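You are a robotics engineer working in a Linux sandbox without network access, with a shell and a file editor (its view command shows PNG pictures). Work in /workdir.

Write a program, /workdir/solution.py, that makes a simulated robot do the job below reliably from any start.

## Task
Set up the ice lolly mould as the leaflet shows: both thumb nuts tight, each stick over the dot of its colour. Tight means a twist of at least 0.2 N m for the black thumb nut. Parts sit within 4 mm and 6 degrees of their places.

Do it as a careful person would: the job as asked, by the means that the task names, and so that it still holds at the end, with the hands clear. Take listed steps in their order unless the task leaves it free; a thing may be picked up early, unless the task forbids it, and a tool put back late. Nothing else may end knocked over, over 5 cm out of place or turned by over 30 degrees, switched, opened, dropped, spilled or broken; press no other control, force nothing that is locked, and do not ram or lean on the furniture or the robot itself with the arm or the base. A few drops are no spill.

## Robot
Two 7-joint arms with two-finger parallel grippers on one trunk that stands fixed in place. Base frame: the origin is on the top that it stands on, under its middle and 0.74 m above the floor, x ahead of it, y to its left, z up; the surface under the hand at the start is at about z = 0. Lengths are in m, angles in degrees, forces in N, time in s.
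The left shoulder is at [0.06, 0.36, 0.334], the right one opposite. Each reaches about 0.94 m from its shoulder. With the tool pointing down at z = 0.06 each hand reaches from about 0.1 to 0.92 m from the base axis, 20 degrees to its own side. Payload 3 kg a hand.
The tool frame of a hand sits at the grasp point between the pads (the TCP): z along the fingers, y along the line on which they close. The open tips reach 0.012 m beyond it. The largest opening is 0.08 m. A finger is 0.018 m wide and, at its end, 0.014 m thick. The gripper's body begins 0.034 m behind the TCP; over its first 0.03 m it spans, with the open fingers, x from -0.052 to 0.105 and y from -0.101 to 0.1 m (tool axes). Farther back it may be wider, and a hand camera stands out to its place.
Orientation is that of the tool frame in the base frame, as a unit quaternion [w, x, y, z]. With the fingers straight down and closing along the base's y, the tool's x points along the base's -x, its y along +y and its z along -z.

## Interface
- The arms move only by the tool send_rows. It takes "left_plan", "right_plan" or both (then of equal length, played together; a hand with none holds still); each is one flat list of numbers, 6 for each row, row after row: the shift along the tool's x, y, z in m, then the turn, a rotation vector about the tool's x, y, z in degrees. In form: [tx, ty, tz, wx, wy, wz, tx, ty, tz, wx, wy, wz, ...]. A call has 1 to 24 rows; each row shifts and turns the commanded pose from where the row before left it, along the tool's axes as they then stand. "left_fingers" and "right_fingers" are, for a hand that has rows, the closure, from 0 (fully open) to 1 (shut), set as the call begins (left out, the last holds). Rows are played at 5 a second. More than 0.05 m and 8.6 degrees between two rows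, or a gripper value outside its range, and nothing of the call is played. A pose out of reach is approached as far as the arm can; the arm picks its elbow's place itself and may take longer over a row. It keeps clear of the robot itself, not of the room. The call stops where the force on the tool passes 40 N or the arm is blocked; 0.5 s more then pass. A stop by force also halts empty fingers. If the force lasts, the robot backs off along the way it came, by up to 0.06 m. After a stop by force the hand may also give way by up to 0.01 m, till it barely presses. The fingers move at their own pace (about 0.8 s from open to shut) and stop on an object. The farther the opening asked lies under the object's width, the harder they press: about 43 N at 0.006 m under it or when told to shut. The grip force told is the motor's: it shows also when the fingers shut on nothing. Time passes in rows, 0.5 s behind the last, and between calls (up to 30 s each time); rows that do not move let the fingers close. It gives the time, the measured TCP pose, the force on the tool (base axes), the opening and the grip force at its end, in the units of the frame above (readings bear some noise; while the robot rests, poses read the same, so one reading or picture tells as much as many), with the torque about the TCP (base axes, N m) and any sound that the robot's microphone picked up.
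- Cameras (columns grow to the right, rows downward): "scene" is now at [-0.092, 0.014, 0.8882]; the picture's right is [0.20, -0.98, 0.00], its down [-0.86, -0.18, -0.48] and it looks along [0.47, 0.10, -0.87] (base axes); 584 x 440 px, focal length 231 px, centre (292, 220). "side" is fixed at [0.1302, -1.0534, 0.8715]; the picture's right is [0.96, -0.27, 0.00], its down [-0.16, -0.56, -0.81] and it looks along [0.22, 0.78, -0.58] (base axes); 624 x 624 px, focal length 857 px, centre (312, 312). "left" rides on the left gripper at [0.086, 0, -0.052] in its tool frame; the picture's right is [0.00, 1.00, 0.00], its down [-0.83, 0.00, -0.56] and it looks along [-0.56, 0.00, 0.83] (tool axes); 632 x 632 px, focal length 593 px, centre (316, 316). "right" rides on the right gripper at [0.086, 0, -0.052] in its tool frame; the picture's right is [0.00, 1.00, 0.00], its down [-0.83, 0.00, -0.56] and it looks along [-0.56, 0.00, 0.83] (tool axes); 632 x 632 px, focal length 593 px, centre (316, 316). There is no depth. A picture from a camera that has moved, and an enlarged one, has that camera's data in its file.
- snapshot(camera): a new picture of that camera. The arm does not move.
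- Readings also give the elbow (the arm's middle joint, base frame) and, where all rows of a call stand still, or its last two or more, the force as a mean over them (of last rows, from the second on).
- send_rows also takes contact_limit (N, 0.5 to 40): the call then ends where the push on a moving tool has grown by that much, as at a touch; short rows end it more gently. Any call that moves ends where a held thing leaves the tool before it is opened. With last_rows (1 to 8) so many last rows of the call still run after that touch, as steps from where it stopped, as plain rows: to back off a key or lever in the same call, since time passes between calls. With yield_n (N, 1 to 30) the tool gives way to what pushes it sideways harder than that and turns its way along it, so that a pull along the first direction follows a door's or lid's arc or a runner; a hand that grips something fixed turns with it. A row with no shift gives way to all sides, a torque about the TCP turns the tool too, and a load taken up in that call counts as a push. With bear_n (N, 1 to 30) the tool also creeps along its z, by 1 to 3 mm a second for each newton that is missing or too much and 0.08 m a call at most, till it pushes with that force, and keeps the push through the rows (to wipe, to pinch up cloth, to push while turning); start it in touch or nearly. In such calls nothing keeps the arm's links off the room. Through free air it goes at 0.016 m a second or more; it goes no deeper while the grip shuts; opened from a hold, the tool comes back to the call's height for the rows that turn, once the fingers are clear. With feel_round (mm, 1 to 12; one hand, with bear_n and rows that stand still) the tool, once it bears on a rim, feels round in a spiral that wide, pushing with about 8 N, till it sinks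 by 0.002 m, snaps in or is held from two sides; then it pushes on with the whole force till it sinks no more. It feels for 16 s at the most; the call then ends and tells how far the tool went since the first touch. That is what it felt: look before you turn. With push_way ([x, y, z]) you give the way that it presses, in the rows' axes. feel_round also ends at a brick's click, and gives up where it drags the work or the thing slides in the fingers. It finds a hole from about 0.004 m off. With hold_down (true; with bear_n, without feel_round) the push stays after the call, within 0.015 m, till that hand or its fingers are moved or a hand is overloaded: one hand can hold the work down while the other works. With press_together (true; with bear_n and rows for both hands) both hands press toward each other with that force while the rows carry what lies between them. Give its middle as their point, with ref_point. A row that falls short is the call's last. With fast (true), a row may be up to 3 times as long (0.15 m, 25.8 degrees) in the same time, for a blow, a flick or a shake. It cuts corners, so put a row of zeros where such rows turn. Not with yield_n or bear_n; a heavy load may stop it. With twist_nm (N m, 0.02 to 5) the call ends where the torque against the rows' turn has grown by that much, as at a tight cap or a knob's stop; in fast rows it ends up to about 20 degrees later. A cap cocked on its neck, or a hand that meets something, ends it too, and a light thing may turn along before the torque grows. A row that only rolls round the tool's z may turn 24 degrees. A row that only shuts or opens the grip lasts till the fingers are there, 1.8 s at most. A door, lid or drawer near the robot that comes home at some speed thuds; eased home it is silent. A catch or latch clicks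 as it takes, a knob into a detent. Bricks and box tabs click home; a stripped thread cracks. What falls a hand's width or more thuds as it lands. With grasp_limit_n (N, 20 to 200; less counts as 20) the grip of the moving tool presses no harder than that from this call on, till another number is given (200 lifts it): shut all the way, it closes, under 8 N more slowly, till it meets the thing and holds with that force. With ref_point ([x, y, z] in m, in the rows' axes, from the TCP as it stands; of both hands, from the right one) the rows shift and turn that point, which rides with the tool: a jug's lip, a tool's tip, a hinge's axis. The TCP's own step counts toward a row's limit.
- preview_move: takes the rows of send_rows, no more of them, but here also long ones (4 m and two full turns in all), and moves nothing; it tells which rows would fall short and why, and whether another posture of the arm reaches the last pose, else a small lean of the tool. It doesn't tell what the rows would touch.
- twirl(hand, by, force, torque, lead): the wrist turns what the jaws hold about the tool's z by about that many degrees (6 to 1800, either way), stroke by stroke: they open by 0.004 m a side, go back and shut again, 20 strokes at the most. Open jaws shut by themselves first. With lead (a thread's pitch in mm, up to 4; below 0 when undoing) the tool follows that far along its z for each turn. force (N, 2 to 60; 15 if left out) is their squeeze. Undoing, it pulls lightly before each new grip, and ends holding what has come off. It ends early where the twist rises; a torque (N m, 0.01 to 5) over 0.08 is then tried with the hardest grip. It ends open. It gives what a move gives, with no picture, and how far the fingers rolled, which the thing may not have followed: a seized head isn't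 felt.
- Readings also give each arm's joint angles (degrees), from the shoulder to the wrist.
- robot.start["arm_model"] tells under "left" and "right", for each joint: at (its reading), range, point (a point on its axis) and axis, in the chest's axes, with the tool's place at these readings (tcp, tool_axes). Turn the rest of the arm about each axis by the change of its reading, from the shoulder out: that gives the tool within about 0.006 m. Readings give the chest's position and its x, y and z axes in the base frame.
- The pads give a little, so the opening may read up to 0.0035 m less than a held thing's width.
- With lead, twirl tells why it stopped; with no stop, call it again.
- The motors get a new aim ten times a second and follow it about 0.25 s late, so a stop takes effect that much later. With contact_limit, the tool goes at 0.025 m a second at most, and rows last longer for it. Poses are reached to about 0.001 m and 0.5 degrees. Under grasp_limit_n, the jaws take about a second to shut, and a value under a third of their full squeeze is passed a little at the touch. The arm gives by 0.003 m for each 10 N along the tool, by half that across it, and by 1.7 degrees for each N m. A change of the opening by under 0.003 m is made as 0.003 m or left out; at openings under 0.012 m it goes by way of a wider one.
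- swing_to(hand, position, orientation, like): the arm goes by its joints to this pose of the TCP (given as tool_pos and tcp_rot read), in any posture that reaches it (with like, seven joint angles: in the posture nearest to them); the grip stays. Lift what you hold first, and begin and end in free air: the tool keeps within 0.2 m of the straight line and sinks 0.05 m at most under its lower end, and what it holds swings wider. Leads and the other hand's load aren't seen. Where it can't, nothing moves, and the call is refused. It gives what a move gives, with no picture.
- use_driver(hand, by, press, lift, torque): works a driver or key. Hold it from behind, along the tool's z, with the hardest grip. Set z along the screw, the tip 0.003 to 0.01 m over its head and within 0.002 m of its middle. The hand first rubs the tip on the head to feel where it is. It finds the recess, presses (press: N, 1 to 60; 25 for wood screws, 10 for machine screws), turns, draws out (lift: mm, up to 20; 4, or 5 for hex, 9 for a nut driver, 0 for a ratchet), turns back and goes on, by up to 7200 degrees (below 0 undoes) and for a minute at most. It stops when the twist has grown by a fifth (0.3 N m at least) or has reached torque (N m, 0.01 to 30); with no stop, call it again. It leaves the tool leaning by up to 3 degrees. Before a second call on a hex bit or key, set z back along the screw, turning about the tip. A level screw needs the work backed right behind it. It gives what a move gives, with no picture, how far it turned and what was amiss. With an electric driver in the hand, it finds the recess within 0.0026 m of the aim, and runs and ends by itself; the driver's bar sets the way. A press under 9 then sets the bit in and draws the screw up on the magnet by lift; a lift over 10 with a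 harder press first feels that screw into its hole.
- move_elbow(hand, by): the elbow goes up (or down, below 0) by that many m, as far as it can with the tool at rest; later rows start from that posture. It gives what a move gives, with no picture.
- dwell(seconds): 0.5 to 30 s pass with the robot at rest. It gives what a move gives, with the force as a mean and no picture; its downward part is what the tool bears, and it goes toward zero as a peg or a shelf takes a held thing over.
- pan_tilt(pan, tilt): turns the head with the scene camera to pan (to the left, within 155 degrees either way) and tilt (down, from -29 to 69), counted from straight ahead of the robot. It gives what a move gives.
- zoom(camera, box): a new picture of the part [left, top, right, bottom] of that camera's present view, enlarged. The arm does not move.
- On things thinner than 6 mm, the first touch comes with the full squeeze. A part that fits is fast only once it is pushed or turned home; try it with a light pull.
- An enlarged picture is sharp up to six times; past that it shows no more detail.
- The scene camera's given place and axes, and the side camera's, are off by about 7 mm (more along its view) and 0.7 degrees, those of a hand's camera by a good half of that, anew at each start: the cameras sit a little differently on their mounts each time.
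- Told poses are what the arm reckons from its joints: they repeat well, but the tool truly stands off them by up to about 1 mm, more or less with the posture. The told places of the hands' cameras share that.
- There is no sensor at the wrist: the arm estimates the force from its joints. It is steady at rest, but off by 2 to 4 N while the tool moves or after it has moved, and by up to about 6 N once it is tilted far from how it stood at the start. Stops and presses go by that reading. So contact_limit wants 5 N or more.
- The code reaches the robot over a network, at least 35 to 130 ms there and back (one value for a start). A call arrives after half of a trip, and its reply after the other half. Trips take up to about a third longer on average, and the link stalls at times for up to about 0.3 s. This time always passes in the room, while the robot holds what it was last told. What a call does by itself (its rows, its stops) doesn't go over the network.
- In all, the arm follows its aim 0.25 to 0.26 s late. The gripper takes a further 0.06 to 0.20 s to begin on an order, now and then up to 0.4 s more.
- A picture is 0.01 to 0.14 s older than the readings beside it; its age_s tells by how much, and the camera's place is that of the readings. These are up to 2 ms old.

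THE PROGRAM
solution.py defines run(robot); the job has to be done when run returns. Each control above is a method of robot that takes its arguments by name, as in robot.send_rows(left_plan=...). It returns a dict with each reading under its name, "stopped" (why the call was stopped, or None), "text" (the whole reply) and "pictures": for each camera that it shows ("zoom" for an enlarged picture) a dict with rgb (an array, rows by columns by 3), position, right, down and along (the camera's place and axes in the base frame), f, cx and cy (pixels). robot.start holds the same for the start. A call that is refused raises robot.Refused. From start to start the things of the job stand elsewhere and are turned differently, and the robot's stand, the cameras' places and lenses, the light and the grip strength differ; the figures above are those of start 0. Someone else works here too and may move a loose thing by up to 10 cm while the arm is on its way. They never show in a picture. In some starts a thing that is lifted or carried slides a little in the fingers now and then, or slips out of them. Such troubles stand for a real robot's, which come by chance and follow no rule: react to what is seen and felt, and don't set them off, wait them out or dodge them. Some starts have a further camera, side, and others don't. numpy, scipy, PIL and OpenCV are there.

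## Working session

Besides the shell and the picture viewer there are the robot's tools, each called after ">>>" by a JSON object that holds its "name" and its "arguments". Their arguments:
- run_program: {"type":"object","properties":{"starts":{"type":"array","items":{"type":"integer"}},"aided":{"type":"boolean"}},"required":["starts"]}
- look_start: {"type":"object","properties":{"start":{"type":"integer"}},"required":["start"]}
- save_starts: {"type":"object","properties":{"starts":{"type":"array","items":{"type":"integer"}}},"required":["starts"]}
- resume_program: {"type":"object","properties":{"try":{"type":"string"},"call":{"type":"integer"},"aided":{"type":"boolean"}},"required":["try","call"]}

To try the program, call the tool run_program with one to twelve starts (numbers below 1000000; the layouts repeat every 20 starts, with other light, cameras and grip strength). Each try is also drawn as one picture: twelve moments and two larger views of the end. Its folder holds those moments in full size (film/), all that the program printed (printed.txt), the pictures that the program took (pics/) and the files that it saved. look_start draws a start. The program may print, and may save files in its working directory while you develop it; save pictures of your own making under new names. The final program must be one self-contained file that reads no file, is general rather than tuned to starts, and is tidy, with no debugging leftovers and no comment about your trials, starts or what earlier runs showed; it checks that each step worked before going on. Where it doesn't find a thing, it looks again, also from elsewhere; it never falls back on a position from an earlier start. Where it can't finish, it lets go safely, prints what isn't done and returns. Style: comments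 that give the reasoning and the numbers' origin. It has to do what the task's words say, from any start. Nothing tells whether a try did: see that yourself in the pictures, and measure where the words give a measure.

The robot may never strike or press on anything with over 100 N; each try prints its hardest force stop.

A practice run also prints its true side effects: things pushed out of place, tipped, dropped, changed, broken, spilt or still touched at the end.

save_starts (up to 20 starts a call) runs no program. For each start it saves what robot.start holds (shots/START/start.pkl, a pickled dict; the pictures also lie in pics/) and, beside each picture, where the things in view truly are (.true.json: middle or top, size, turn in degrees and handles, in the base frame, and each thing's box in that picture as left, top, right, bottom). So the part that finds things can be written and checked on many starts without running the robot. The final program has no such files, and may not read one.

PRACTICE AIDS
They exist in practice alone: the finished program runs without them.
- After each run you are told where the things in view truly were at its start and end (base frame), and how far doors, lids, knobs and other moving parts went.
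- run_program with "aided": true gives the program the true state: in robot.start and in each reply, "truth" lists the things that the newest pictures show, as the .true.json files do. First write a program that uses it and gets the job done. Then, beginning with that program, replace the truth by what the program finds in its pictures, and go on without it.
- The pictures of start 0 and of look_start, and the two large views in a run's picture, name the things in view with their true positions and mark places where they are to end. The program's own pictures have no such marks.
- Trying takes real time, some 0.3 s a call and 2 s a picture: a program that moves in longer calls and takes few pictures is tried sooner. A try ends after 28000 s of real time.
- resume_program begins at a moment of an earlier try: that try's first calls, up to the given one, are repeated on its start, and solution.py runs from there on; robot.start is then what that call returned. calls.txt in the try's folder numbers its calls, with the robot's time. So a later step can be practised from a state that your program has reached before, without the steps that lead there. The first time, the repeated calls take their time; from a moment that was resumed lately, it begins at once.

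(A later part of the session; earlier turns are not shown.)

```bash
cd /workdir && cat src/p6_handle.py
```

```text
# ---------------------------------------------------------------- handling parts

CARRY_Z = 0.15      # a carried part's foot clears the tallest thing, a seated stick
SPREAD = 0.016      # the fingers' opening beyond a part's width as they come down on it
RELEASE = 0.009     # and as they let go, which fits between two seated sticks
HOVER = 0.003       # a part's foot over the mouth of its seat while it is lined up


class Grip:
    """A way to hold a part.  The hand may lean, but only about the line of its pads.

    at: a pose in the part's frame, with y along that line.  The fingers' corners come
    down to its origin, and go past it sideways by no more than past.
    """

    def __init__(self, at, lean, width, cost=0.0, past=1.0):
        c, s = np.cos(np.radians(lean)), np.sin(np.radians(lean))
        aside = np.sign(s) * max(0, 0.012 * abs(s) + 0.009 * abs(c) - past)
        self.tool = at @ pose(aside, 0, 0.012 * c + 0.009 * abs(s)) @ DOWN @ pose(pitch=lean)
        self.at, self.lean, self.width = at, lean, width
        self.cost = cost + abs(lean) / 15


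# Close to its own foot an arm reaches the table only with the hand leaning.  A part
# that lies is taken at 40 to 50 degrees, since the hand can then lean back as far to
# stand it up.  The grips beyond 60 degrees serve to lay it down somewhere better.
LEANS = (0, 10, -10, 20, -20, 25, -25, 30, -30, 40, -40, 45, -45, 50, -50, 60, -60)
ACROSS = (70, -70, 90, -90, 110, -110, 130, -130)
GRIPS = {
    # By the band over the flange.  Only the narrow ends are free between seated cups.
    CUP: [Grip(pose(0, 0, -0.011, yaw), lean, 0.045, 0, 0.011)
          for yaw in (0, 180) for lean in LEANS + ACROSS[:4]]
    + [Grip(pose(0, 0, -0.011, yaw), lean, 0.023, 0.5) for yaw in (90, 270) for lean in LEANS + ACROSS[:4]]
    + [Grip(pose(0, 0, -0.06, yaw), lean, width, 0, 0.007) for lean in ACROSS
       for yaw, width in ((0, 0.0415), (180, 0.0415), (90, 0.0205), (270, 0.0205))],
    # The tips end just short of the underside, which comes to lie on the cups' rims.
    # At the bar's middle the palm would meet the sticks in the tray.
    BAR: [Grip(pose(x, 0, -0.0068, yaw), lean, 0.03, abs(x) / 0.06 + 5 * (abs(x) > 0.06))
          for x in (0, 0.03, -0.03, 0.06, -0.06, 0.1, -0.1) for yaw in (0, 180)
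          for lean in (0, 15, -15, 30, -30, 45, -45)],
    # Between an arm's foot and the sticks, only a narrow sector may be free.
    NUT: [Grip(pose(0, 0, -0.013 if abs(lean) < 45 else -0.011, yaw), lean, 0.026, yaw % 15 / 3, 0.012)
          for yaw in range(0, 360, 5) for lean in LEANS[:-2] if abs(lean) > 20 or yaw % 15 == 0]
    + [Grip(pose(0, 0, -0.005, yaw, 90) @ pose(0, 0, -0.008, side), lean, 0.026, 4)        # on its rim
       for yaw in range(0, 360, 10) for side in (0, 180) for lean in (0, -20)]
    + [Grip(pose(0, 0, -0.002, yaw, 180), lean, 0.026, 2 * (not lean), 0.012)              # on its back
       for yaw in range(0, 360, 15) for lean in (0, -20, -25, 45, 50)],
    # By the handle's faces; lying flat it offers only the edges of handle and blade.
    **dict.fromkeys(STICKS.values(), [
        Grip(pose(0, 0, -0.02, yaw), lean, 0.006, 0, 0.005 if abs(lean) > 35 else 1)
        for yaw in (90, 270) for lean in LEANS + ACROSS] + [
        Grip(pose(0, 0, z, yaw), lean, width, 1, 0.0027) for yaw in (0, 180)
        for z, width, leans in ((-0.026, 0.013, LEANS[9:] + ACROSS[:6]),
                                (-0.068, 0.0095, ACROSS), (-0.092, 0.0095, ACROSS)) for lean in leans])}
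GRIPS = {shape: sorted(grips, key=lambda grip: grip.cost) for shape, grips in GRIPS.items()}


class Way:
    """How an arm gets down to a part's pose with a grip, and up again the same way."""

    def __init__(self, cost, arm, grip, where=None, low=None, top=None, joints=None):
        self.cost, self.arm, self.grip, self.where = cost, arm, grip, where
        self.low = low                          # the tool where the plumb stretch begins
        self.top, self.joints = top, joints     # the tool and the posture at the upper end
        self.short = 0.0                        # how far over its seat the part is let go


class Seat:
    """A part's place in a base: it goes in by deep, and may be off by play as it enters."""

    def __init__(self, base, index, local, deep, play):
        self.base, self.index, self.local, self.deep, self.play = base, index, local, deep, play

    @property
    def pose(self):
        return self.base.pose @ self.local

    def goals(self, shape):
        """All parts fit either way round, and a nut any way."""
        return [self.pose @ pose(yaw=yaw) for yaw in range(0, 360, 30 if shape is NUT else 180)]


def stance(shape, grip, rest):
    """A rest, spun about the part's own axis so that this grip can set it down; or None.
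    Without a rest: the part as it hangs from an upright hand, to fall as it will."""
    if rest is None:
        where = rigid((DOWN @ inv(grip.tool))[:3, :3], 0) @ pose(*-shape.middle)
        return raised(where, -min(apply(where, shape.corners)[:, 2].min(), (where @ grip.tool)[2, 3] - 0.014))
    round_by = np.degrees(np.arctan2(*grip.at[:2, 1])) if shape is NUT else 0
    # So near the table a hand can lean by only 75 degrees in all.  But a nut that is let go
    # within 20 degrees of a rest rocks into it: from its back to its rim, and so to its foot.
    for rock, spin in itertools.product((0, 15, -15, 20, -20) if shape is NUT else (0,), (0, 180)):
        where = pose(pitch=rock) @ rest @ pose(yaw=spin + round_by)
        where = raised(where, -apply(where, shape.corners)[:, 2].min())
        tool = where @ grip.tool
        lowest = box_room(hand_boxes(OPEN), tool, np.zeros((0, 3)))[1][:, 2].min()
        if abs(tool[2, 1]) < 0.05 and tool[2, 2] < -0.3 and lowest > 0.0004:
            return where
    return None


def swivel(view, grasp):
    """How far a held stick has turned between the pads, by where its colour ends."""
    shape, angles = view.held, np.arange(-20, 20, 0.2)
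    uv = view.project(apply(view.tool, apply(inv(grasp), BLADE) @ turn(1, -angles)))
    end = uv[:, BLADE[:, 2] == -shape.depth].mean(1, keepdims=True)
    onward = unit(end - uv.mean(1, keepdims=True))
    # Seen edge on, the blade's outline goes on past the middle of its end.
    end = end + onward * ((uv - end) * onward).sum(2).max(1)[:, None, None]
    ahead, aside = grid(np.r_[-6:0, 1:7], range(-18, 19, 2)).T[..., None]
    r, g, b = rgb = pick(view.rgb, end + ahead * onward + aside * onward[..., ::-1] * (1, -1)).T
    tint = (KEYS[shape.key](r, g, b) / (rgb.max(0) + 30) / PURITY[shape.key]).clip(0, 1.5).reshape(2, 6, 19, -1)
    # The blade is a narrow strip, whereas table and bar also tint what lies beside it.
    before, beyond = (tint[:, :, 6:13].max(2) - tint[:, :, [0, -1]].min(2)).mean(1)
    return angles[np.argmax((before - beyond).clip(0.3) - np.abs(angles) / 100)]    # 0, if it is hidden


def cheapest(ways):
    return sorted(filter(None, ways), key=lambda way: way.cost)


class Handler(Scout):
    """Takes parts up and sets them down."""

    def way(self, arm, grip, thing, where, spread, clutter, deep=0.03):
        """The way to a pose whose lowest stretch, deep, is plumb; None if there is none."""
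        tool = where @ grip.tool
        if tool[2, 2] > -0.3 or self.hand_room(tool, grip.width + spread, clutter) < 0.0004:
            return None
        low, gap = above(tool, deep), grip.width + spread
        plumb = [low, above(tool, 0.015), tool]
        if self.reach(arm, plumb, gap, clutter)[1] is None:
            return None
        rise = max(CARRY_Z - apply(where, thing.shape.corners)[:, 2].min() - deep, 0.03)
        # Backing off along the fingers keeps the part in the camera's view.  Near its own
        # foot, the arm may only be able to rise if it also goes outward or leans the hand.
        outward = pose(*0.07 * unit(tool[:2, 3] - arm.shoulder[:2]), rise) @ low
        tops = (low @ pose(z=rise / tool[2, 2]), raised(low, rise), outward,
                outward @ pose(pitch=20), outward @ pose(pitch=-20))
        for extra, top in enumerate(tops):
            between = [blend(top, low, t) for t in (0, 0.33, 0.67)]
            if min(load_room(thing.shape, T @ inv(grip.tool), clutter) for T in between) > 0.004:
                cost, joints = self.reach(arm, between + plumb, gap, clutter)
                if joints is not None:
                    return Way(cost + grip.cost + extra, arm, grip, where, low, top, joints)
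        return None

    def way_in(self, arm, grip, thing, seat, clutter):
        """The cheapest way to a seat, or None.  A stick that is held askew is let go
        part way in, before the hand meets its neighbours; the slot guides it down."""
        # The camera must have the seat in view, and the tip of a stick held by its edges.
        if tilt(grip.at) or not -50 <= grip.lean <= (45 if 0.009 < grip.width < 0.014 else 60):
            return None
        for short in (0, 0.02, 0.035, 0.045) if thing.shape in STICKS.values() else (0,):
            for way in cheapest(self.way(arm, grip, thing, raised(goal, short), RELEASE, clutter,
                                         seat.deep - short + 0.01) for goal in seat.goals(thing.shape)):
                way.short, way.cost = short, way.cost + 100 * short
                return way
        return None

    def pickups(self, thing):
        """A function that gives the way of an arm and a grip to a part."""
        clutter = self.clutter(but=[thing])

        @functools.cache
        def pickup(arm, grip):
            if thing not in self.held():
                return self.way(arm, grip, thing, thing.pose, SPREAD, clutter)
            return Way(0, arm, grip) if arm.held and arm.grip is grip else None

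        return pickup

    def see(self, thing, views):
        """Correct a loose part's pose from close pictures; the newest must show it there."""
        shape = thing.shape
        in_tray = shape in STICKS.values() and tilt(thing.pose) < 10
        slack = (0.004, 0.004, 0.001, 2, 3, 4) if in_tray else ON_ITS_FOOT
        floor = self.floor(thing.pose[:3, 3]) - 0.002 if tilt(thing.pose) < 10 else -1
        where, score = fit(shape, thing.pose, views[-1:], slack, 25, floor=floor)
        log('see', shape.name, fmt(thing.pose), fmt(where), round(score, 2), looks_right(shape, where, views[-1]))  #DEV
        if score < (0.5 if looks_right(shape, where, views[-1]) else 0.8):
            self.lose(thing)
            raise Trouble(f"the {shape.name} is not where it was")
        # Two heights of view give its height too, unless it was moved between them.
        if len(views) > 1 and apart(where, thing.pose)[0] < 0.003:
            where = fit(shape, thing.pose, views, slack, 15, floor=floor)[0]
            log('   both', fmt(where))  #DEV
        thing.pose = self.settled(shape, where) if tilt(where) > 45 else where

    def pick_up(self, thing, way):
        arm, grip, name = way.arm, way.grip, thing.shape.name
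        if arm.held:
            return
        arm.fingers(grip.width + SPREAD)
        self.travel(arm, way.joints)
        views = [arm.look()]
        if views[0].shows(views[0].project(apply(thing.pose, grip.tool[:3, 3]))):
            self.see(thing, views)
        # A last look from just above it, since it may be moved at any time.
        arm.line(above(thing.pose @ grip.tool, 0.035), 0.12)
        self.see(thing, views + [arm.look()])
        if apart(thing.pose, way.where)[0] > 0.012:
            raise Trouble(f"the {name} has been moved")
        goal = thing.pose @ grip.tool
        # Beside a part that lies flat, the fingers may well touch the table.
        if not arm.line(goal, 0.02, touch=8) and apart(arm.tool, goal)[0] > 0.0025:
            arm.barred.append(goal)
            raise Trouble(f"the fingers met something on the way to the {name}")
        arm.fingers(0)
        if not -0.0035 < arm.gap - grip.width < 0.002:      # the pads give by up to 3.5 mm
            arm.fingers(min(arm.gap, grip.width) + SPREAD + abs(arm.gap - grip.width))
            arm.barred.append(goal)
            raise Trouble(f"the fingers did not close squarely on the {name}")
        # The pads have drawn it to their middle and squared it.
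        held = inv(arm.tool) @ goal
        arm.grasp = grip.tool @ inv(pose(held[0, 3], 0, held[2, 3], pitch=rotvec(held)[1]))
        arm.held, arm.grip = thing, grip
        arm.line(above(arm.aim, 0.03), 0.05)
        arm.line(way.top)

    def see_held(self, view):
        """Measure how the part sits in the fingers, which fix all but a slide and a swivel between them."""
        arm, shape = view.arm, view.held
        stick = shape in STICKS.values()

        def measured(guess, slack, reach, key=None):
            where, score = settle(CUP_CLOSE if shape is CUP else shape, [view],
                                  lambda six: view.tool @ nudge(six) @ inv(guess), slack, reach, key=key)
            return score, inv(where) @ view.tool

        angles = [swivel(view, arm.grasp)] if stick else range(-15, 16, 3)
        options = [measured(arm.grasp @ pose(x, 0, z, pitch=-angle), (0.002, 0.0007, 0.002, 1, 3, 1), 25)
                   for angle in angles for x, z in ((0, 0), (0.003, -0.002), (-0.003, 0.002))]     # along the view
        score, grasp = max(options, key=lambda option: option[0] - np.dot(apart(option[1], arm.grasp), (5, 0.004)))
        still = measured(arm.grasp, (0.0007, 0.0007, 0.0007, 1, 3 if stick else 0.7, 1), 6, "any" if stick else None)
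        view.info = score, still[0]  #DEV
        # A cup or a nut shows too little of itself to better the grip as it was taken.
        if still[0] > score - 0.06:         # nothing shows that it has slid
            score, grasp = still[0], arm.grasp if shape in (CUP, NUT) else still[1]
        log('held', shape.name, (1000 * (inv(grasp) @ arm.grasp)[:3, 3]).round(1), rotvec(inv(grasp) @ arm.grasp).round(1), np.round(view.info, 2))  #DEV
        if score > 0.5:
            arm.held.pose, arm.grasp = view.tool @ inv(grasp), grasp
            view.load = arm.held.solids()

    def see_base(self, base, views):
        """The pose of the frame or its bar, as the arm that took the views finds it."""
        if not any(view.shows(view.project(apply(base.pose, base.shape.skin))).mean() > 0.15 for view in views):
            return base.pose
        # The bar hides much of the frame, but has only 1 mm of play on it.
        by_bar = base is self.frame and [self.see_base(bar, views) for bar in self.seated(BAR)]
        blockers = self.blockers(but=[self.frame, base, *self.all(CUP, LEAFLET)])
        shape = FILLED if base is self.frame and len(self.seated(CUP)) == len(PLACES) else base.shape
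        if shape is FRAME:
            blockers += [solid for cup in self.seated(CUP) for solid in cup.solids()[:2]]
        where, score = fit(shape, base.pose, views, (0.003, 0.003, 0.0007, 0.15, 0.15, 1),
                           5 if by_bar else 25, blockers)
        log('base', base.shape.name, fmt(base.pose), fmt(where), round(score, 2))  #DEV
        if by_bar and (score < 0.4 or not near(where, base.pose, 0.002, 1)):
            return base.pose
        if score < 0.45:
            raise Trouble(f"the {base.shape.name} is not where it was")
        self.move_frame(level(where, 0))        # the frame stands loose, and creeps
        return where

    def line_up(self, arm, seat, local):
        """Bring the held part to stand just over its seat, by eye; returns the seat's pose."""
        thing = arm.held
        if thing.shape is BAR:      # from straight above, the bar hides the frame
            for aside in (arm.aim @ pose(y=0.06), arm.aim @ pose(y=-0.06)):
                if self.hand_room(aside, arm.gap, self.clutter()) > 0.015 and arm.can_go(aside):
                    arm.line(aside)
                    break
        corners = thing.shape.corners
        foot = corners[corners[:, 2] < 0.001 - thing.shape.depth]
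        views = []
        for attempt in range(7):
            views = views[:1] + [arm.look()]
            # Close over the bar, a stick's tip takes on the bar's blue and seems shorter.
            if not attempt or thing.shape not in STICKS.values():
                self.see_held(views[-1])
            goal = self.see_base(seat.base, views) @ local
            wanted = raised(goal, seat.deep + HOVER)
            miss = apply(wanted, foot) - apply(thing.pose, foot)
            log('miss', (np.abs(miss).max(0) * 1000).round(2))  #DEV
            # The arm settles within about 0.5 mm by chance, so ask for less with each try.
            if (norm(miss[:, :2], axis=1).max() < seat.play * (0.5 + 0.1 * attempt)
                    and np.abs(miss[:, 2]).max() < HOVER / 2):
                break
            # After a short step, friction holds the joints about as far off their aim as before.
            lag = inv(views[-1].tool) @ arm.aim if np.abs(miss).max() < 0.005 else np.eye(4)
            arm.line(wanted @ arm.grasp @ blend(np.eye(4), lag, 0.7), 0.08)
        return goal

    def height(self, arm, goal):
        """How far the held part still is over a pose."""
        return (arm.tool - goal @ arm.grasp)[2, 3]

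    def lower(self, arm, goal, height, speed):
        """Go plumb down to this height over the goal, or to a touch before that."""
        return arm.line(raised(arm.aim, height - self.height(arm, goal)), speed, touch=6)

    def feel_in(self, arm, width):
        """Bear down and feel round for the hole, within so many millimetres."""
        arm.call("send_rows", bear_n=8, feel_round=width, push_way=(-arm.tool[2, :3]).tolist(),
                 **{f"{arm.side}_plan": [0.0] * 12})
        arm.aim = arm.tool

    def insert(self, seat, way):
        """Line the held part up and lower it into its seat; returns the seat's pose."""
        arm, shape = way.arm, way.arm.held.shape
        local = inv(seat.base.pose) @ raised(way.where, -way.short)
        # If it met the rim though it looked right, the eye errs, and most likely along the
        # pads, where it has to judge depth.  So try to all sides, but farther that way.
        for dither in ((0, 0), (1.3, 0.7), (-1.3, -0.7), (2.6, -0.7), (-2.6, 0.7)):
            goal = self.line_up(arm, seat, local @ pose(*seat.play * way.grip.at[:3, :2] @ dither))
            # Slowly at the mouth: a stop comes 0.25 s late, which is 2 mm or 7 N at this pace.
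            self.lower(arm, goal, max(0, seat.deep - 0.008), 0.008)
            log('entry', dither, round(1000 * (seat.deep - self.height(arm, goal)), 1))  #DEV
            # On a rim, the arm's give alone lets the hand sink by 2 or 3 mm.
            on_rim = self.height(arm, goal) > seat.deep - 0.003
            if shape is NUT and on_rim:
                self.feel_in(arm, 3)
                log('felt', round(1000 * (seat.deep - self.height(arm, goal)), 1))  #DEV
            elif shape is not NUT and not on_rim:
                # The last millimetre it sinks by itself, and centres as it does.
                self.lower(arm, goal, way.short + 0.001, 0.025)
                if shape is BAR and self.height(arm, goal) > 0.003:     # it has caught on the studs
                    self.feel_in(arm, 2)
            if seat.deep - self.height(arm, goal) > min(0.007, seat.deep - 0.001):
                log('lowered', fmt(inv(goal) @ arm.tool @ inv(arm.grasp)))  #DEV
                return goal
            arm.line(raised(arm.aim, 0.015), 0.05)
            arm.line(way.top)
        arm.barred.append(way.low)
        raise Trouble(f"the {shape.name} does not go in")

    def let_go(self, way):
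        """Open the fingers a little and go back up."""
        arm = way.arm
        arm.held.pose, arm.held = way.where, None
        arm.fingers(arm.grip.width + RELEASE)
        arm.line(raised(arm.aim, 0.03), 0.05)
        arm.line(way.top)

    def spare_places(self, shape, rest, clutter):
        """Shifts and turns that bring a rest to bare table with room all round, the handiest first."""
        spots = grid(np.arange(0.15, 0.62, 0.03), np.arange(self.ends[0] + 0.12, self.ends[1] - 0.12, 0.03))
        # An arm works best about 0.45 m from its shoulder.
        awkward = sum((norm(spots - arm.shoulder[:2], axis=1) - 0.45) ** 2 for arm in self.arms)
        taken = np.zeros((0, 2))
        for spot in spots[np.argsort(awkward)]:
            if norm(taken - spot, axis=1).min(initial=1) > 0.07:
                for yaw in range(0, 360, 30):
                    if load_room(shape, pose(*spot, 0, yaw) @ rest, clutter) > 0.015:
                        taken = np.vstack([taken, spot])
                        yield pose(*spot, 0, yaw)

    def set_down(self, way):
        """Stand the held part on the table."""
        arm, thing = way.arm, way.arm.held
        self.travel(arm, way.joints)
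        self.see_held(arm.look())
        arm.line(raised(way.where, 0.015) @ arm.grasp)
        self.see_held(arm.look())
        arm.line(way.where @ arm.grasp, 0.01, touch=5)
        self.let_go(way)
        if tilt(way.where) > 10:        # it may have rolled
            self.lose(thing)
            self.robot.tag = 'inspect'  #DEV
            self.inspect(thing.shape, thing.centre)

    def openings(self, thing, clutter):
        """Level shifts that take a part to where a hand has more room, the best first."""
        bottom = apply(thing.pose, thing.shape.corners)[:, 2].min()
        beside = np.asfortranarray(clutter[clutter[:, 2] > bottom + 0.006])
        tall = clutter[clutter[:, 2] > bottom + 0.035, :2]      # higher than the palm can be
        feet = np.array([(0, 0), *(arm.shoulder[:2] for arm in self.arms)])
        found = []
        for yaw in range(0, 360, 15):
            for length in np.arange(0.02, 0.15, 0.02):
                shift = turn(2, yaw) @ (length, 0, 0)
                x, y, _ = place = thing.centre + shift
                edge = min(x - BENCH[0][0], self.wall - x, y - self.ends[0], self.ends[1] - y)
                from_feet = norm(feet - place[:2], axis=1).min()
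                if (edge < 0.04 + length / 2 or from_feet < 0.08 + length / 2
                        or not load_room(thing.shape, pose(*shift) @ thing.pose, beside)):
                    break
                # The palm reaches 0.1 m to each side, and an arm wants 0.3 m from its foot.
                merit = min(0.13, norm(tall - place[:2], axis=1).min()) + min(0.3, from_feet) / 2
                found += [(merit - abs(length - 0.06) / 10, shift)] * int(length > 0.03)
        return [shift for _, shift in sorted(found, key=lambda entry: -entry[0])]

    def sweep(self, thing):
        """Slide a part out into the open with the shut fingers: from behind, or where there
        is no room for that, by their rubber tips on its top.  False if there is no way to."""
        clutter, everything = self.clutter(but=[thing]), self.clutter()
        points = apply(thing.pose, thing.shape.skin)
        foot = points[points[:, 2] < points[:, 2].min() + 0.02]
        middle = np.r_[foot.mean(0)[:2], max(points[:, 2].min(), self.floor(foot).min()) + 0.002]
        for on_top, shift in itertools.product((False, True), self.openings(thing, clutter)[:60:2]):
            axes = pose(*middle, np.degrees(np.arctan2(shift[1], shift[0])))
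            ahead, aside, _ = apply(inv(axes), foot).T
            tips = pose(*thing.centre) if on_top else axes @ pose(ahead[np.abs(aside) < 0.022].min(initial=0) - 0.023)
            for lean, yaw in itertools.product((0, 25, -25, 45, -45), range(0, 360, 30)):
                start = tips @ Grip(pose(yaw=yaw), lean, 0).tool
                end = pose(*shift + 0.008 * unit(shift) * (not on_top)) @ start
                down, up = ([raised(tool, z) for z in (0, 0.05, 0.09, 0.12)] for tool in (start, end))
                if not on_top and any(self.hand_room(tool, 0, everything) < 0.001 for tool in down):
                    continue
                for arm in self.arms:
                    joints = self.reach(arm, [*down[::-1], blend(start, end, 0.33), blend(start, end, 0.67), *up],
                                        0, clutter)[1]
                    if joints is not None:
                        log('PUSH', thing.shape.name, arm.side, on_top, lean, yaw, (1000 * shift).round(), fmt(start))  #DEV
                        arm.fingers(0.002)
                        self.travel(arm, joints)
                        self.lose(thing)
                        arm.barred.append(start)        # if it does no good, another push may
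                        arm.line(down[1])
                        arm.line(start, 0.01, touch=5)
                        arm.line(pose(*(end - start)[:3, 3]) @ arm.aim, 0.025, touch=12)
                        thing.pose = pose(*(arm.aim - start)[:2, 3]) @ thing.pose
                        arm.line(raised(arm.aim, 0.12), 0.1)
                        self.robot.tag = 'inspect'  #DEV
                        self.inspect(thing.shape, thing.centre)
                        return True
        return False
```

```bash
cd /workdir && cat src/p7_job.py; cat t11.py; cat e1.py
```

```text
# ---------------------------------------------------------------- the job

LEAD = 1.25             # mm a turn: the studs are M8
LEAD_IN = 0.004         # how far a nut drops over a stud before its thread bites
TORQUE = 0.32           # N m: the 0.2 asked for, and a margin for the arm's estimate
SQUEEZE = 26            # N: the jaws then yield at 0.36 N m; the loose frame stands 0.5
NUT_Z = BAR_Z + NUT.depth
TOLERANCE = 0.004       # the task's, here applied to each corner of a part
NO_PLAN = (np.inf, None, None)      # a plan: its cost, the way to the part and the way on


def better(*plans):
    return min(plans, key=lambda plan: plan[0])


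class Job(Handler):
    def __init__(self, robot):
        super().__init__(robot)
        self.tight = []
        self.tried = []         # the remedies used since the last step that worked

    def seats(self, shape):
        """The free seats for parts of one shape."""
        taken = [thing.seat for thing in self.all(shape)]
        if shape is CUP:        # its foot is 4 mm narrower than the pocket on each side
            seats = [Seat(self.frame, i, pose(x, 0, RIM_Z), DECK_Z + CUP.depth - RIM_Z, 0.002)
                     for i, x in enumerate(PLACES)]
        elif shape is BAR:      # its holes are 1 mm wider than the studs
            seats = [Seat(self.frame, 0, pose(z=BAR_Z), STUD_Z - RIM_Z, 0.0008)]
        elif shape is NUT:
            seats = [Seat(self.frame, i, pose(x, 0, STUD_Z + NUT.depth - LEAD_IN), LEAD_IN, 0.001)
                     for i, x in enumerate(STUDS)]
        else:                   # the slots are 1.6 mm bigger than the blade, both ways
            seats = [Seat(bar, i, pose(x, 0, HANDLE), shape.depth - HANDLE, 0.0007)
                     for bar in self.seated(BAR) for i, x in enumerate(PLACES) if self.dots[i] == shape.key]
        return [seat for seat in seats if seat.index not in taken]

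    def transfer(self, thing, pickup, seat):
        """The best plan that takes a part to a seat with one grip."""
        clutter = self.clutter(but=[thing])
        best = NO_PLAN
        for grip, arm in itertools.product(GRIPS[thing.shape], self.arms):
            up = 2 * grip.cost < best[0] - 0.5 and pickup(arm, grip)
            down = up and up.cost + grip.cost < best[0] - 0.5 and self.way_in(arm, grip, thing, seat, clutter)
            if down:
                best = better(best, (up.cost + down.cost, up, down))
        return best

    def detour(self, thing, pickup, seat=None):
        """The best plan that takes a part to a spare place; if a seat is given, to one from
        which it can be taken on to that."""
        shape, clutter = thing.shape, self.clutter(but=[thing])
        holds = list(itertools.product(self.arms, GRIPS[shape]))
        ups = cheapest(pickup(*hold) for hold in holds)
        holds = [(arm, grip) for arm, grip in holds if ups and seat and (shape is not NUT or grip.at[1, 1] == 1)]
        onward = cheapest(self.way_in(*hold, thing, seat, clutter) for hold in holds)
        if onward and shape in (CUP, NUT):      # these may have to be righted in stages
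            onward += cheapest(Way(10 + grip.cost, arm, grip) for arm, grip in holds
                               if stance(shape, grip, RESTS[shape][int(tilt(grip.at) > 170)]) is not None)

        def best_at(place, options, spread):
            pairs = [(way, self.way(way.arm, way.grip, thing, place @ where, spread, clutter))
                     for way, where in options]
            return better(NO_PLAN, *((a.cost + b.cost, a, b) for a, b in pairs if b))

        for rest in RESTS[shape] + [None] * (not seat):
            firsts, seconds = ([(way, where) for way in ways
                                if (where := stance(shape, way.grip, rest)) is not None][:4]
                               for ways in (ups, onward))
            places = self.spare_places(shape, firsts[0][1], clutter) if firsts and (seconds or not seat) else []
            best = NO_PLAN
            for count, place in enumerate(places):
                cost, up, down = best_at(place, firsts, RELEASE)
                if cost < best[0]:
                    best = better(best, (cost + (best_at(place, seconds, SPREAD)[0] if seat else 0), up, down))
                if count > 48 and best[1]:
                    break
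            if best[1]:
                return best
        return NO_PLAN

    def put_aside(self, thing, pickup=None, seat=None):
        """Take a part to a spare place.  False if there is no way to."""
        _, up, down = self.detour(thing, pickup or self.pickups(thing), seat)
        if up:
            log('DETOUR', thing.shape.name, up.arm.side, round(up.cost, 1), round(down.cost, 1), up.grip.lean, bool(seat), fmt(up.grip.at), fmt(thing.pose), fmt(down.where))  #DEV
            self.pick_up(thing, up)
            self.set_down(down)
        return bool(up)

    def make_room(self, things, seats=()):
        """Where no hand gets at parts or their seats, move them, or else what is in the way."""
        places = [thing.centre for thing in things] + [seat.pose[:3, 3] for seat in seats]
        # The hand reaches 0.12 m from its fingers, and clears what is under 0.03 m high.
        gaps = {other: cdist(places, points).min() for other in self.loose() if other not in things
                and (points := apply(other.pose, other.shape.skin))[:, 2].max() > 0.03}
        others = sorted((other for other in gaps if gaps[other] < 0.12), key=gaps.get)
        fallen = [other for other in others if tilt(other.pose) > 10]
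        astray = [thing for thing in self.loose() if thing in things
                  and (tilt(thing.pose) > 10 or thing.shape not in STICKS.values())]
        postures = [posture for posture in PARKED if posture is not self.rest and self.tried.count(0) < 2]
        remedies = [(self.park, postures), (self.put_aside, self.held() or fallen), (self.sweep, astray),
                    (self.put_aside, astray), (self.put_aside, others)]
        for i in sorted(range(2 if self.held() else len(remedies)), key=self.tried.count):
            self.tried.append(i)
            if any(map(*remedies[i])):
                return
        raise Trouble(f"no hand gets at the {things[0].shape.name}")

    def advance(self, shape):
        """Seat one part of a shape, or else bring one to a better place."""
        save(self)  #DEV
        things, seats = self.held() or self.loose(shape), self.seats(shape)
        if not things:
            raise Trouble(f"no loose {shape.name} was found")
        pickups = [self.pickups(thing) for thing in things]
        plans = [[self.transfer(thing, pickup, seat) for seat in seats] for thing, pickup in zip(things, pickups)]
        # Pair all parts and seats, so that an easy move doesn't use up a part that a hard seat needs.
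        costs = np.array([[min(plan[0], 30) for plan in row] for row in plans])
        for i, j in sorted(zip(*linear_sum_assignment(costs)), key=lambda pair: costs[pair]):
            _, up, down = plans[i][j]
            if up:
                log('PLAN', shape.name, up.arm.side, round(up.cost, 1), round(down.cost, 1), up.grip.lean, down.short, seats[j].index, fmt(up.grip.at), fmt(things[i].pose))  #DEV
                self.pick_up(things[i], up)
                self.put_in(seats[j], down)
                return
            if self.put_aside(things[i], pickups[i], seats[j]):
                return
        self.make_room(things, seats)

    def put_in(self, seat, way):
        """Take the held part to its seat, and see that it has gone home."""
        arm, thing = way.arm, way.arm.held
        self.travel(arm, way.joints)
        self.insert(seat, way)
        self.let_go(way)
        for _ in range(3):
            view = arm.look()
            thing.pose = seat.pose
            if thing.shape is not BAR:
                thing.pose = self.see_base(seat.base, [view]) @ seat.local
            found, off = self.sits(thing, [view], seat.deep)
            if norm(off, axis=1).max() < TOLERANCE:
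                thing.pose, thing.seat = seat.pose, seat.index
                return
            if thing.shape is NUT or off[:, 2].max() < 0.003:
                break
            thing.pose = found
            arm = self.ease_home(thing)
        self.lose(thing)
        raise Trouble(f"the {thing.shape.name} does not sit in its place")

    def sits(self, thing, views, rise=0.0):
        """A part's pose as seen at its place or up to rise over it, and how far off its corners are."""
        shape = thing.shape
        slack = (0.001, 0.001, 0.005, 1, 2, 1) if shape is BAR else (0.001, 0.001, 0.003, 2, 2, 2)
        score = 0
        for z in np.arange(0, rise + 0.001, 0.008):
            for key in (None, "any") if shape is NUT else (None,):      # it may stand against the black mast
                option = fit(shape, raised(thing.pose, z), views, slack, 6 if key else 20,
                             floor=BAR_Z if shape in STICKS.values() else 0, key=key)
                if option[1] > score + 0.1 and (not key or looks_right(shape, option[0], views[0])):
                    found, score = option
        if score < 0.4:
            log('sits', shape.name, round(score, 2))  #DEV
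            self.lose(thing)
            raise Trouble(f"the {shape.name} is not to be seen in its place")
        off = apply(found, shape.solids[0]) - apply(thing.pose, shape.solids[0])
        log('sits', shape.name, fmt(inv(thing.pose) @ found), round(1000 * norm(off, axis=1).max(), 1), round(score, 2))  #DEV
        return found, off

    def ease_home(self, thing):
        """Take a part that hangs in its seat by its high end and feel it down; returns the arm."""
        clutter = self.clutter(but=[thing])
        ways = cheapest(self.way(arm, grip, thing, thing.pose, RELEASE, clutter)
                        for arm in self.arms for grip in GRIPS[thing.shape] if abs(grip.lean) <= 30)
        if not ways:
            raise Trouble(f"no hand gets at the {thing.shape.name}")
        way = min(ways, key=lambda way: way.cost - 1000 * (thing.pose @ way.grip.at)[2, 3])
        arm, goal = way.arm, thing.pose @ way.grip.tool
        log('EASE', arm.side, fmt(way.grip.at))  #DEV
        arm.fingers(way.grip.width + RELEASE)
        self.travel(arm, way.joints)
        arm.line(way.low)
        if not arm.line(goal, 0.02, touch=8):
            raise Trouble(f"the fingers met something on the way to the {thing.shape.name}")
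        arm.fingers(0)
        arm.held, arm.grip, arm.grasp = thing, way.grip, way.grip.tool
        self.feel_in(arm, 2)
        self.let_go(way)
        return arm

    def plan_strokes(self, nut):
        """The way to stand plumb over a nut, and how far the hand can roll there in one go."""
        clutter, plan = self.clutter(but=[nut]), NO_PLAN
        # The pads reach its head at every height if the tips stay 0.003 m over the bar.
        where = level(nut.pose, NUT_Z + 0.001)
        for way in cheapest(self.way(arm, grip, nut, where, SPREAD, clutter)
                            for arm in self.arms for grip in GRIPS[NUT] if not grip.cost):
            # Strokes are as long as the wrist and the room for the hand's camera allow.
            poses = [where @ way.grip.tool @ pose(yaw=roll) for roll in range(0, 151, 15)]
            for stroke in (150, 105, 75, 45):
                if way.cost + 500 / stroke < plan[0]:
                    cost = self.reach(way.arm, poses[:1 + stroke // 15], 0.04, clutter)[0]
                    plan = better(plan, (way.cost + 500 / stroke + cost, way, stroke))
        plan[1] and log('TIGHTEN', plan[1].arm.side, round(plan[0], 1), plan[2], plan[1].joints.round())  #DEV
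        return plan[1:]

    def straddle(self, nut, way):
        """Centre the open fingers over a nut's stud by eye, and bring them down round it."""
        self.see_base(self.frame, [way.arm.look()])
        start = level(nut.pose, NUT_Z + 0.001) @ way.grip.tool
        way.arm.line(raised(start, 0.02))
        if not way.arm.line(start, 0.02, touch=8):
            raise Trouble("the fingers met something on the way to the thumb nut")

    def wind(self, nut, way, stroke):
        """Turn stroke by stroke, till the twist rises or the hand has dragged the frame aside."""
        arm, start = way.arm, way.arm.aim
        for _ in range(1200 // stroke):
            arm.line(start)
            stopped = arm.call("twirl", hand=arm.side, by=stroke, torque=TORQUE, lead=LEAD)["stopped"]
            arm.aim = arm.tool
            if arm.gap < way.grip.width + 0.004:    # where it has no room, it ends with the jaws shut
                arm.fingers(way.grip.width + SPREAD)
            if stopped and "nothing" in stopped:
                self.lose(nut)
                raise Trouble("the thumb nut is not on its stud")
            if stopped and "rose to the torque" not in stopped and "too hard" not in stopped:
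                arm.barred += [way.low @ pose(yaw=roll) for roll in range(-30, 31, 15)]
                raise Trouble(f"the thumb nut could not be turned: {stopped}")
            if stopped or norm((arm.tool - start)[:2, 3]) > 0.0025:
                return

    def wrench(self, way):
        """Turn a nut on with the jaws as a torque wrench; True once it forces them apart.

        The arm's own torque readings are off by up to 0.2 N m, but the opening is exact.
        The head is an octagon, 0.002 m wider over its corners, with sides of 0.0103 m.  So
        it takes over 0.2 N m to lift even the weakest jaws (20 N) off its flats, and with
        the pads' friction 0.014 m times their squeeze.
        """
        arm, start, least = way.arm, way.arm.aim, np.inf
        for _ in range(2):      # going back by one side, the jaws meet the head as they left it
            arm.line(start)
            arm.fingers(0, SQUEEZE)
            for roll in range(5, 46, 5):
                least = min(least, arm.gap)
                arm.line(start @ pose(yaw=roll))
                log('WRENCH', roll, arm.gap, arm.read("finger_force"), arm.read("ft_torque")[2])  #DEV
                if forced := arm.gap > least + 0.0013:
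                    break
            arm.fingers(way.grip.width + SPREAD)
            if forced:
                break
        return forced

    def tighten(self, nut):
        """Run a nut down its stud until it is tight."""
        save(self)  #DEV
        way, stroke = self.plan_strokes(nut)
        if not way:
            self.make_room([nut])
            return
        arm = way.arm
        arm.fingers(way.grip.width + SPREAD)
        self.travel(arm, way.joints)
        # From the lead-in to the bar it is 8 mm, or 6.4 turns: two rounds, if none is cut short.
        for _ in range(12):
            self.straddle(nut, way)
            self.wind(nut, way, stroke)
            arm.line(raised(arm.aim, 0.04), 0.06)
            # Off the stud's axis, dragging the frame raises the twist too.  So centre anew.
            self.straddle(nut, way)
< truncated lines 275-284 >
...  arm.barred.append(way.low)
        raise Trouble("the thumb nut does not get tight")

    def confirm(self, thing, views):
        """Check by eye that a seated part is in its place."""
        if norm(self.sits(thing, views)[1], axis=1).max() > TOLERANCE:
            self.lose(thing)
            raise Trouble(f"the {thing.shape.name} does not sit in its place")

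    def note_seated(self):
        """Count those parts as seated that a search has found in their places."""
        for thing in self.loose():
            shape = thing.shape
            for seat in self.seats(shape):
                off = min(norm(apply(thing.pose, shape.solids[0]) - apply(goal, shape.solids[0]), axis=1).max()
                          for goal in seat.goals(shape))
                if shape is NUT:        # anywhere along its stud
                    off = norm((thing.pose - seat.pose)[:3, 3] * (1, 1, 0.25))
                if off < TOLERANCE:
                    thing.pose, thing.seat = seat.pose, seat.index

    def last_look(self):
        """Check the whole mould from both sides.  The nuts keep the bar on, and the bar the cups in."""
        middle = apply(self.frame.pose, (0, 0, BAR_Z))
        arm = min(self.arms, key=lambda arm: abs(norm(middle - arm.shoulder) - 0.5))
        views = [self.view_of(arm, middle, heading(self.frame.pose) + side, 0.31) for side in (90, -90)]
        views = [view for view in views if view] or self.overhead()
        self.see_base(self.frame, views)
        for thing in self.seated(NUT, *STICKS.values()):
            self.confirm(thing, views)

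    def undone(self):
        """What is left to do, in the leaflet's order, each with the step that does it."""
        left = []
        for shape, count in COUNTS.items():
            if shape is NUT:
                left += [("a thumb nut is not tight", self.tighten, nut)
                         for nut in self.seated(NUT) if nut not in self.tight]
            left += [(f"a {shape.name} is not in its place", self.advance, shape)] * (count - len(self.seated(shape)))
        return left

    def lift(self, arm):
        """Bring a hand up from among the things, in short steps that the arm can make."""
        if not arm.held and arm.read("finger_force") > 5:
            arm.fingers(arm.gap + RELEASE)
        clutter = self.clutter()
        for _ in range(5):
            if arm.aim[2, 3] > CARRY_Z + (arm.held.shape.depth if arm.held else 0):
                return
            up = above(arm.aim, 0.035)
            steps = [up, arm.aim @ pose(z=-0.035), pose(*0.025 * unit(up[:2, 3] - arm.shoulder[:2])) @ up]
            steps.sort(key=lambda step: self.reach(arm, [step], arm.gap, clutter)[1] is None)
            arm.line(next(filter(arm.can_go, steps), arm.aim), 0.05)

    def work(self):
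        """Do step after step.  After a trouble, look again and go on from what is seen."""
        surveys, troubles, fewest, fresh = 0, 0, np.inf, False
        # Without a trouble there are 17 steps; a detour adds one.
        for _ in range(80):
            try:
                if not fresh:
                    self.robot.tag = 'review' if self.ends else 'survey'  #DEV
                    for arm in self.arms:
                        self.lift(arm)
                    if self.ends:
                        self.review()
                    else:
                        surveys += 1
                        self.survey(surveys - 1)
                    self.note_seated()
                fresh = False
                if not self.undone():
                    self.robot.tag = 'last'  #DEV
                    return self.last_look()
                _, step, what = self.undone()[0]
                for thing in self.held():
                    if thing.shape is not what:     # it was taken up only to make room
                        step, what = self.put_aside, thing
                self.robot.tag = getattr(what, 'name', 'twirl').split()[-1]  #DEV
                step(what)
                fresh = True
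                if len(self.undone()) < fewest:
                    troubles, fewest, self.tried = 0, len(self.undone()), []
                    self.park(PARKED[0])
                    for arm in self.arms:
                        arm.barred.clear()
            except Trouble as trouble:
                print(f"Trouble: {trouble}.")
                log('TROUBLE', trouble)  #DEV
                if isinstance(trouble, Slip):
                    self.lose(trouble.thing)
                troubles += 1
                if troubles > 7:        # in a row, with nothing gained
                    return None

    def leave(self):
        """Put down what is still held, and take the hands away."""
        for arm in sorted(self.arms, key=lambda arm: not arm.held):
            with contextlib.suppress(Trouble):
                self.lift(arm)
                if arm.held:
                    self.put_aside(arm.held)
            with contextlib.suppress(Trouble):
                if not arm.held:
                    self.travel(arm, self.rest)


def run(robot):
    job = Job(robot)
    try:
        job.work()
    finally:
        job.leave()
    left = [text for text, _, _ in job.undone()]
    print("Not done: " + "; ".join(left) + "." if left else "The mould is set up, and both nuts are tight.")
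from t9 import *
def drift(a,b):
    e=[np.tanh(np.abs(np.gradient(np.log(10-v.key('dark')),axis=0))/0.1) for v in (a,b)]
    m=1-a.mask([]); l,a.load=a.load,[]; m=cv2.dilate(m*a.mask([]),np.ones((9,1))); a.load=l
    t=(e[0]-e[0][m>0].mean())*m
    c=np.array([(np.roll(e[1],-k,0)*t).sum() for k in range(-60,61)])/(t*t).sum()
    return int(c.argmax()-60),round(float(c.max()),2),round(float(c[58:63].max()),2)
for nm in ('cup','nut'):
    D=list(held_dev('027',nm)); R=[];X=[]
    for (n1,_,v1,g1),(n2,_,v2,g2) in zip(D,D[1:]):
        if n1[:2]==n2[:2] and g1 is g2 and v1.arm.side==v2.arm.side: (R if int(n2[3:])-int(n1[3:])<6 else X).append(drift(v1,v2))
    R=np.array(R); print(nm,len(R),np.unique(R[:,0],return_counts=True),R[:,2].min(),X)
for run,ns,sh,lean in (('028_start99',(273,282,288,291,294,299,302,325,335,343),CUP,-20),('028_start85',(124,128,154,157,163),CUP,-10),('028_start92',(646,649,655,658,675,678,694,713,733,752,771,794),NUT,-10)):
    V=[x[2] for x in held_pics(run,ns,sh,lean)]; print(run,[(n,drift(a,b)) for n,a,b in zip(ns[1:],V,V[1:])])
from off import sub
import re
def cut(f,a,b,new):
    s=open(f).read(); i=s.index(a); j=s.index(b,i) if b else len(s); open(f,'w').write(s[:i]+new+s[j:])
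P1,P2,P3,P4,P5,P6,P7=[f'src/{n}.py' for n in 'p1_parts p2_vision p3_arm p4_plan p5_find p6_handle p7_job'.split()]
if __name__=='__main__':
  sub(P1,'import itertools\n','import functools\nimport itertools\n')
  sub(P1,'''CUP = Shape("cup", "dark", CUP_SOLIDS, [CUP_MOUTH], outlined=False)
''','''CUP = Shape("cup", "dark", CUP_SOLIDS, [CUP_MOUTH], outlined=False)
CUP_SIDE = Shape("cup", "any", CUP_SOLIDS)      # as it looks where its mouth doesn't show
''')
  sub(P2,'''            self.keys[name] = KEYS[name](*cv2.split(self.rgb))
''','''            key = KEYS[name](*cv2.split(self.rgb))
            # Against a stick, the differences among all other things must count for nothing.
            self.keys[name] = (key - PURITY[name] / 2 * self.rgb.max(2)).clip(0) if name in COLOURS else key
''')
  sub(P2,'''    def edges(self, shape''','''    def aspect(self, shape, where):
        """The shape as this camera has it: from under 20 degrees a cup's mouth is a sliver."""
        eye = unit(apply(inv(where), self.camera[:3, 3]))
        return CUP_SIDE if shape is CUP and (eye[2] < 0.34 or tilt(where) > 25) else shape

    def edges(self, shape''')
  sub(P2,'''    x = np.zeros(len(slack))
''','''    x = np.zeros(len(slack))
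    aspects = [view.aspect(shape, place(x)) for view in views]
''')
  sub(P2,'''[view.edges(shape, where, blockers, floor) for view in views]
        for view, (points, ways) in zip(views, edges):''','''[view.edges(shape, where, blockers, floor) for view, shape in zip(views, aspects)]
        for view, shape, (points, ways) in zip(views, aspects, edges):''')
  cut(P5,'    def floor(self','    def spot(','')
  sub(P4,'''    def hand_room(''','''    def floor(self, points):
        """The height of the table, or of the board on it, under each point."""
        height = np.zeros(np.shape(points)[:-1])
        for board in self.all(TRAY, HOLDER):
            over = np.abs(apply(inv(board.pose), points)) < board.shape.corners.max(0)
            height = np.where(over[..., 0] & over[..., 1], BOARD_Z, height)
        return height

    def hand_room(''')
  sub(P4,'corners[:, 2].min(), BENCH','(corners[:, 2] - self.floor(corners)).min(), BENCH')
  sub(P4,'''        if any(near(tool, barred, 0.01, 5) for barred in arm.barred for tool in poses):
            return np.inf, None
''','''        if (any(self.hand_room(tool, gap, clutter) < 0.0004 for tool in poses[::-1])
                or any(near(tool, barred, 0.01, 5) for barred in arm.barred for tool in poses)):
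            return np.inf, None
''')
  sub(P4,'''        if own < 0 or any(self.hand_room(tool, gap, clutter) < 0.0004 for tool in poses[::-1]):''','''        if own < 0:''')
  sub(P5,'''    if shape is CUP:        # the inside''','''    if view.aspect(shape, where) is CUP_SIDE:       # a mirror has no colour of its own
        return True
    if shape is CUP:        # the inside''')
  cut(P6,'class Grip:','class Way:','''class Grip:
    """A way to hold a part.  The hand may lean, but only about the line of its pads.

    at: a pose in the part's frame, with y along that line.  The fingers' corners come
    down to its origin, and go past it sideways by no more than past.
    """

    def __init__(self, at, lean, width, cost=0.0, past=1.0):
        c, s = np.cos(np.radians(lean)), np.sin(np.radians(lean))
        aside = np.sign(s) * max(0, 0.012 * abs(s) + 0.009 * abs(c) - past)
        self.tool = at @ pose(aside, 0, 0.012 * c + 0.009 * abs(s)) @ DOWN @ pose(pitch=lean)
        self.at, self.lean, self.width = at, lean, width
        self.cost = cost + abs(lean) / 15


# Close to its own foot an arm reaches the table only with the hand leaning.  A part
# that lies is taken at 40 to 50 degrees, since the hand can then lean back as far to
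# stand it up.  The grips beyond 60 degrees serve to lay it down somewhere better.
LEANS = (0, 10, -10, 20, -20, 25, -25, 30, -30, 40, -40, 45, -45, 50, -50, 60, -60)
ACROSS = (70, -70, 90, -90, 110, -110, 130, -130)
GRIPS = {
    # By the band over the flange.  Only the narrow ends are free between seated cups.
    CUP: [Grip(pose(0, 0, -0.011, yaw), lean, 0.045, 0, 0.011)
          for yaw in (0, 180) for lean in LEANS + ACROSS[:4]]
    + [Grip(pose(0, 0, -0.011, yaw), lean, 0.023, 0.5) for yaw in (90, 270) for lean in LEANS + ACROSS[:4]]
    + [Grip(pose(0, 0, -0.06, yaw), lean, width, 0, 0.007) for lean in ACROSS
       for yaw, width in ((0, 0.0415), (180, 0.0415), (90, 0.0205), (270, 0.0205))],
    # The tips end just short of the underside, which comes to lie on the cups' rims.
    # At the bar's middle the palm would meet the sticks in the tray.
    BAR: [Grip(pose(x, 0, -0.0068, yaw), lean, 0.03, abs(x) / 0.06 + 5 * (abs(x) > 0.06))
          for x in (0, 0.03, -0.03, 0.06, -0.06, 0.1, -0.1) for yaw in (0, 180)
          for lean in (0, 15, -15, 30, -30, 45, -45)],
    NUT: [Grip(pose(0, 0, -0.013, yaw), lean, 0.026, 0, 0.012)
          for yaw in range(0, 360, 15) for lean in LEANS[:-2]],
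    # By the handle's faces; lying flat it offers only the edges of handle and blade.
    **dict.fromkeys(STICKS.values(), [
        Grip(pose(0, 0, -0.02, yaw), lean, 0.006, 0, 0.005 if abs(lean) > 35 else 1)
        for yaw in (90, 270) for lean in LEANS + ACROSS] + [
        Grip(pose(0, 0, z, yaw), lean, width, 1, 0.0027) for yaw in (0, 180)
        for z, width, leans in ((-0.026, 0.013, LEANS[9:] + ACROSS[:6]),
                                (-0.068, 0.0095, ACROSS), (-0.1, 0.0095, ACROSS)) for lean in leans])}
GRIPS = {shape: sorted(grips, key=lambda grip: grip.cost) for shape, grips in GRIPS.items()}


''')
  cut(P6,'    def pickups(','    def see(','''    def pickups(self, thing):
        """A function that gives the way of an arm and a grip to a loose part."""
        clutter = self.clutter(but=[thing])
        return functools.cache(lambda arm, grip: self.way(arm, grip, thing, thing.pose, SPREAD, clutter))

''')
  sub(P6,'''        shape, grasp = arm.held.shape, arm.grasp
''','''        shape, grasp = arm.held.shape, arm.grasp
        if shape in STICKS.values():        # it may have swivelled: find where its colour ends
            def ending(swivel):
                where = view.tool @ pose(pitch=swivel) @ inv(grasp)
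                corner = np.copysign(0.00475, apply(inv(where), view.camera[:3, 3])[1]) * (arm.width < 0.008)
                before, beyond = (view.share(apply(where, grid([0], [corner], -shape.depth + way * np.arange(1, 9))),
                                             shape.key) for way in (0.0015, -0.0015))
                return before - beyond - abs(swivel) / 100

            grasp = grasp @ pose(pitch=-max(np.arange(-20, 20, 0.5), key=ending))
''')
  sub(P6,'''(1000 * (inv(view.tool) @ where @ grasp)[:3, 3]).round(1), rotvec(inv(view.tool) @ where @ grasp)''','''(1000 * (inv(view.tool) @ where @ arm.grasp)[:3, 3]).round(1), rotvec(inv(view.tool) @ where @ arm.grasp)''')
  cut(P7,'        for up in pickups:','    def detour','''        for grip, arm in itertools.product(GRIPS[thing.shape], self.arms):
            up = 2 * grip.cost < best[0] - 0.5 and pickups(arm, grip)
            if up and up.cost + grip.cost < best[0] - 0.5:
                for down in cheapest(self.way(arm, grip, thing, goal, RELEASE, clutter, seat.deep + 0.01)
                                     for goal in seat.goals(thing.shape))[:1]:
                    best = min(best, (up.cost + down.cost, up, down), key=lambda entry: entry[0])
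        return best

''')
  sub(P7,'''        finals = cheapest(''','''        pickups = cheapest(pickups(arm, grip) for arm in self.arms for grip in GRIPS[thing.shape])
        finals = cheapest(''')
  cut(P7,'        for way in ways:        # a stroke','        if not ways:','''        for way in ways:        # a stroke rolls the hand on by up to half a turn
            strokes = [nut.pose @ way.grip.tool @ pose(yaw=roll) for roll in range(0, 181, 15)]
            way.cost += sum(min(10, self.reach(way.arm, strokes[:count], 0.04, clutter)[0])
                            for count in (7, 10, 13))
''')
  sub(P7,'''        # From the lead-in to the bar it is 8 mm, or 6.4 turns.
        for degrees in (1800, 900):
            reply = arm.call("twirl", hand=arm.side, by=degrees,''','''        # From the lead-in to the bar it is 8 mm, or 6.4 turns; a call lasts for two or three.
        for _ in range(5):
            reply = arm.call("twirl", hand=arm.side, by=1800,''')
```

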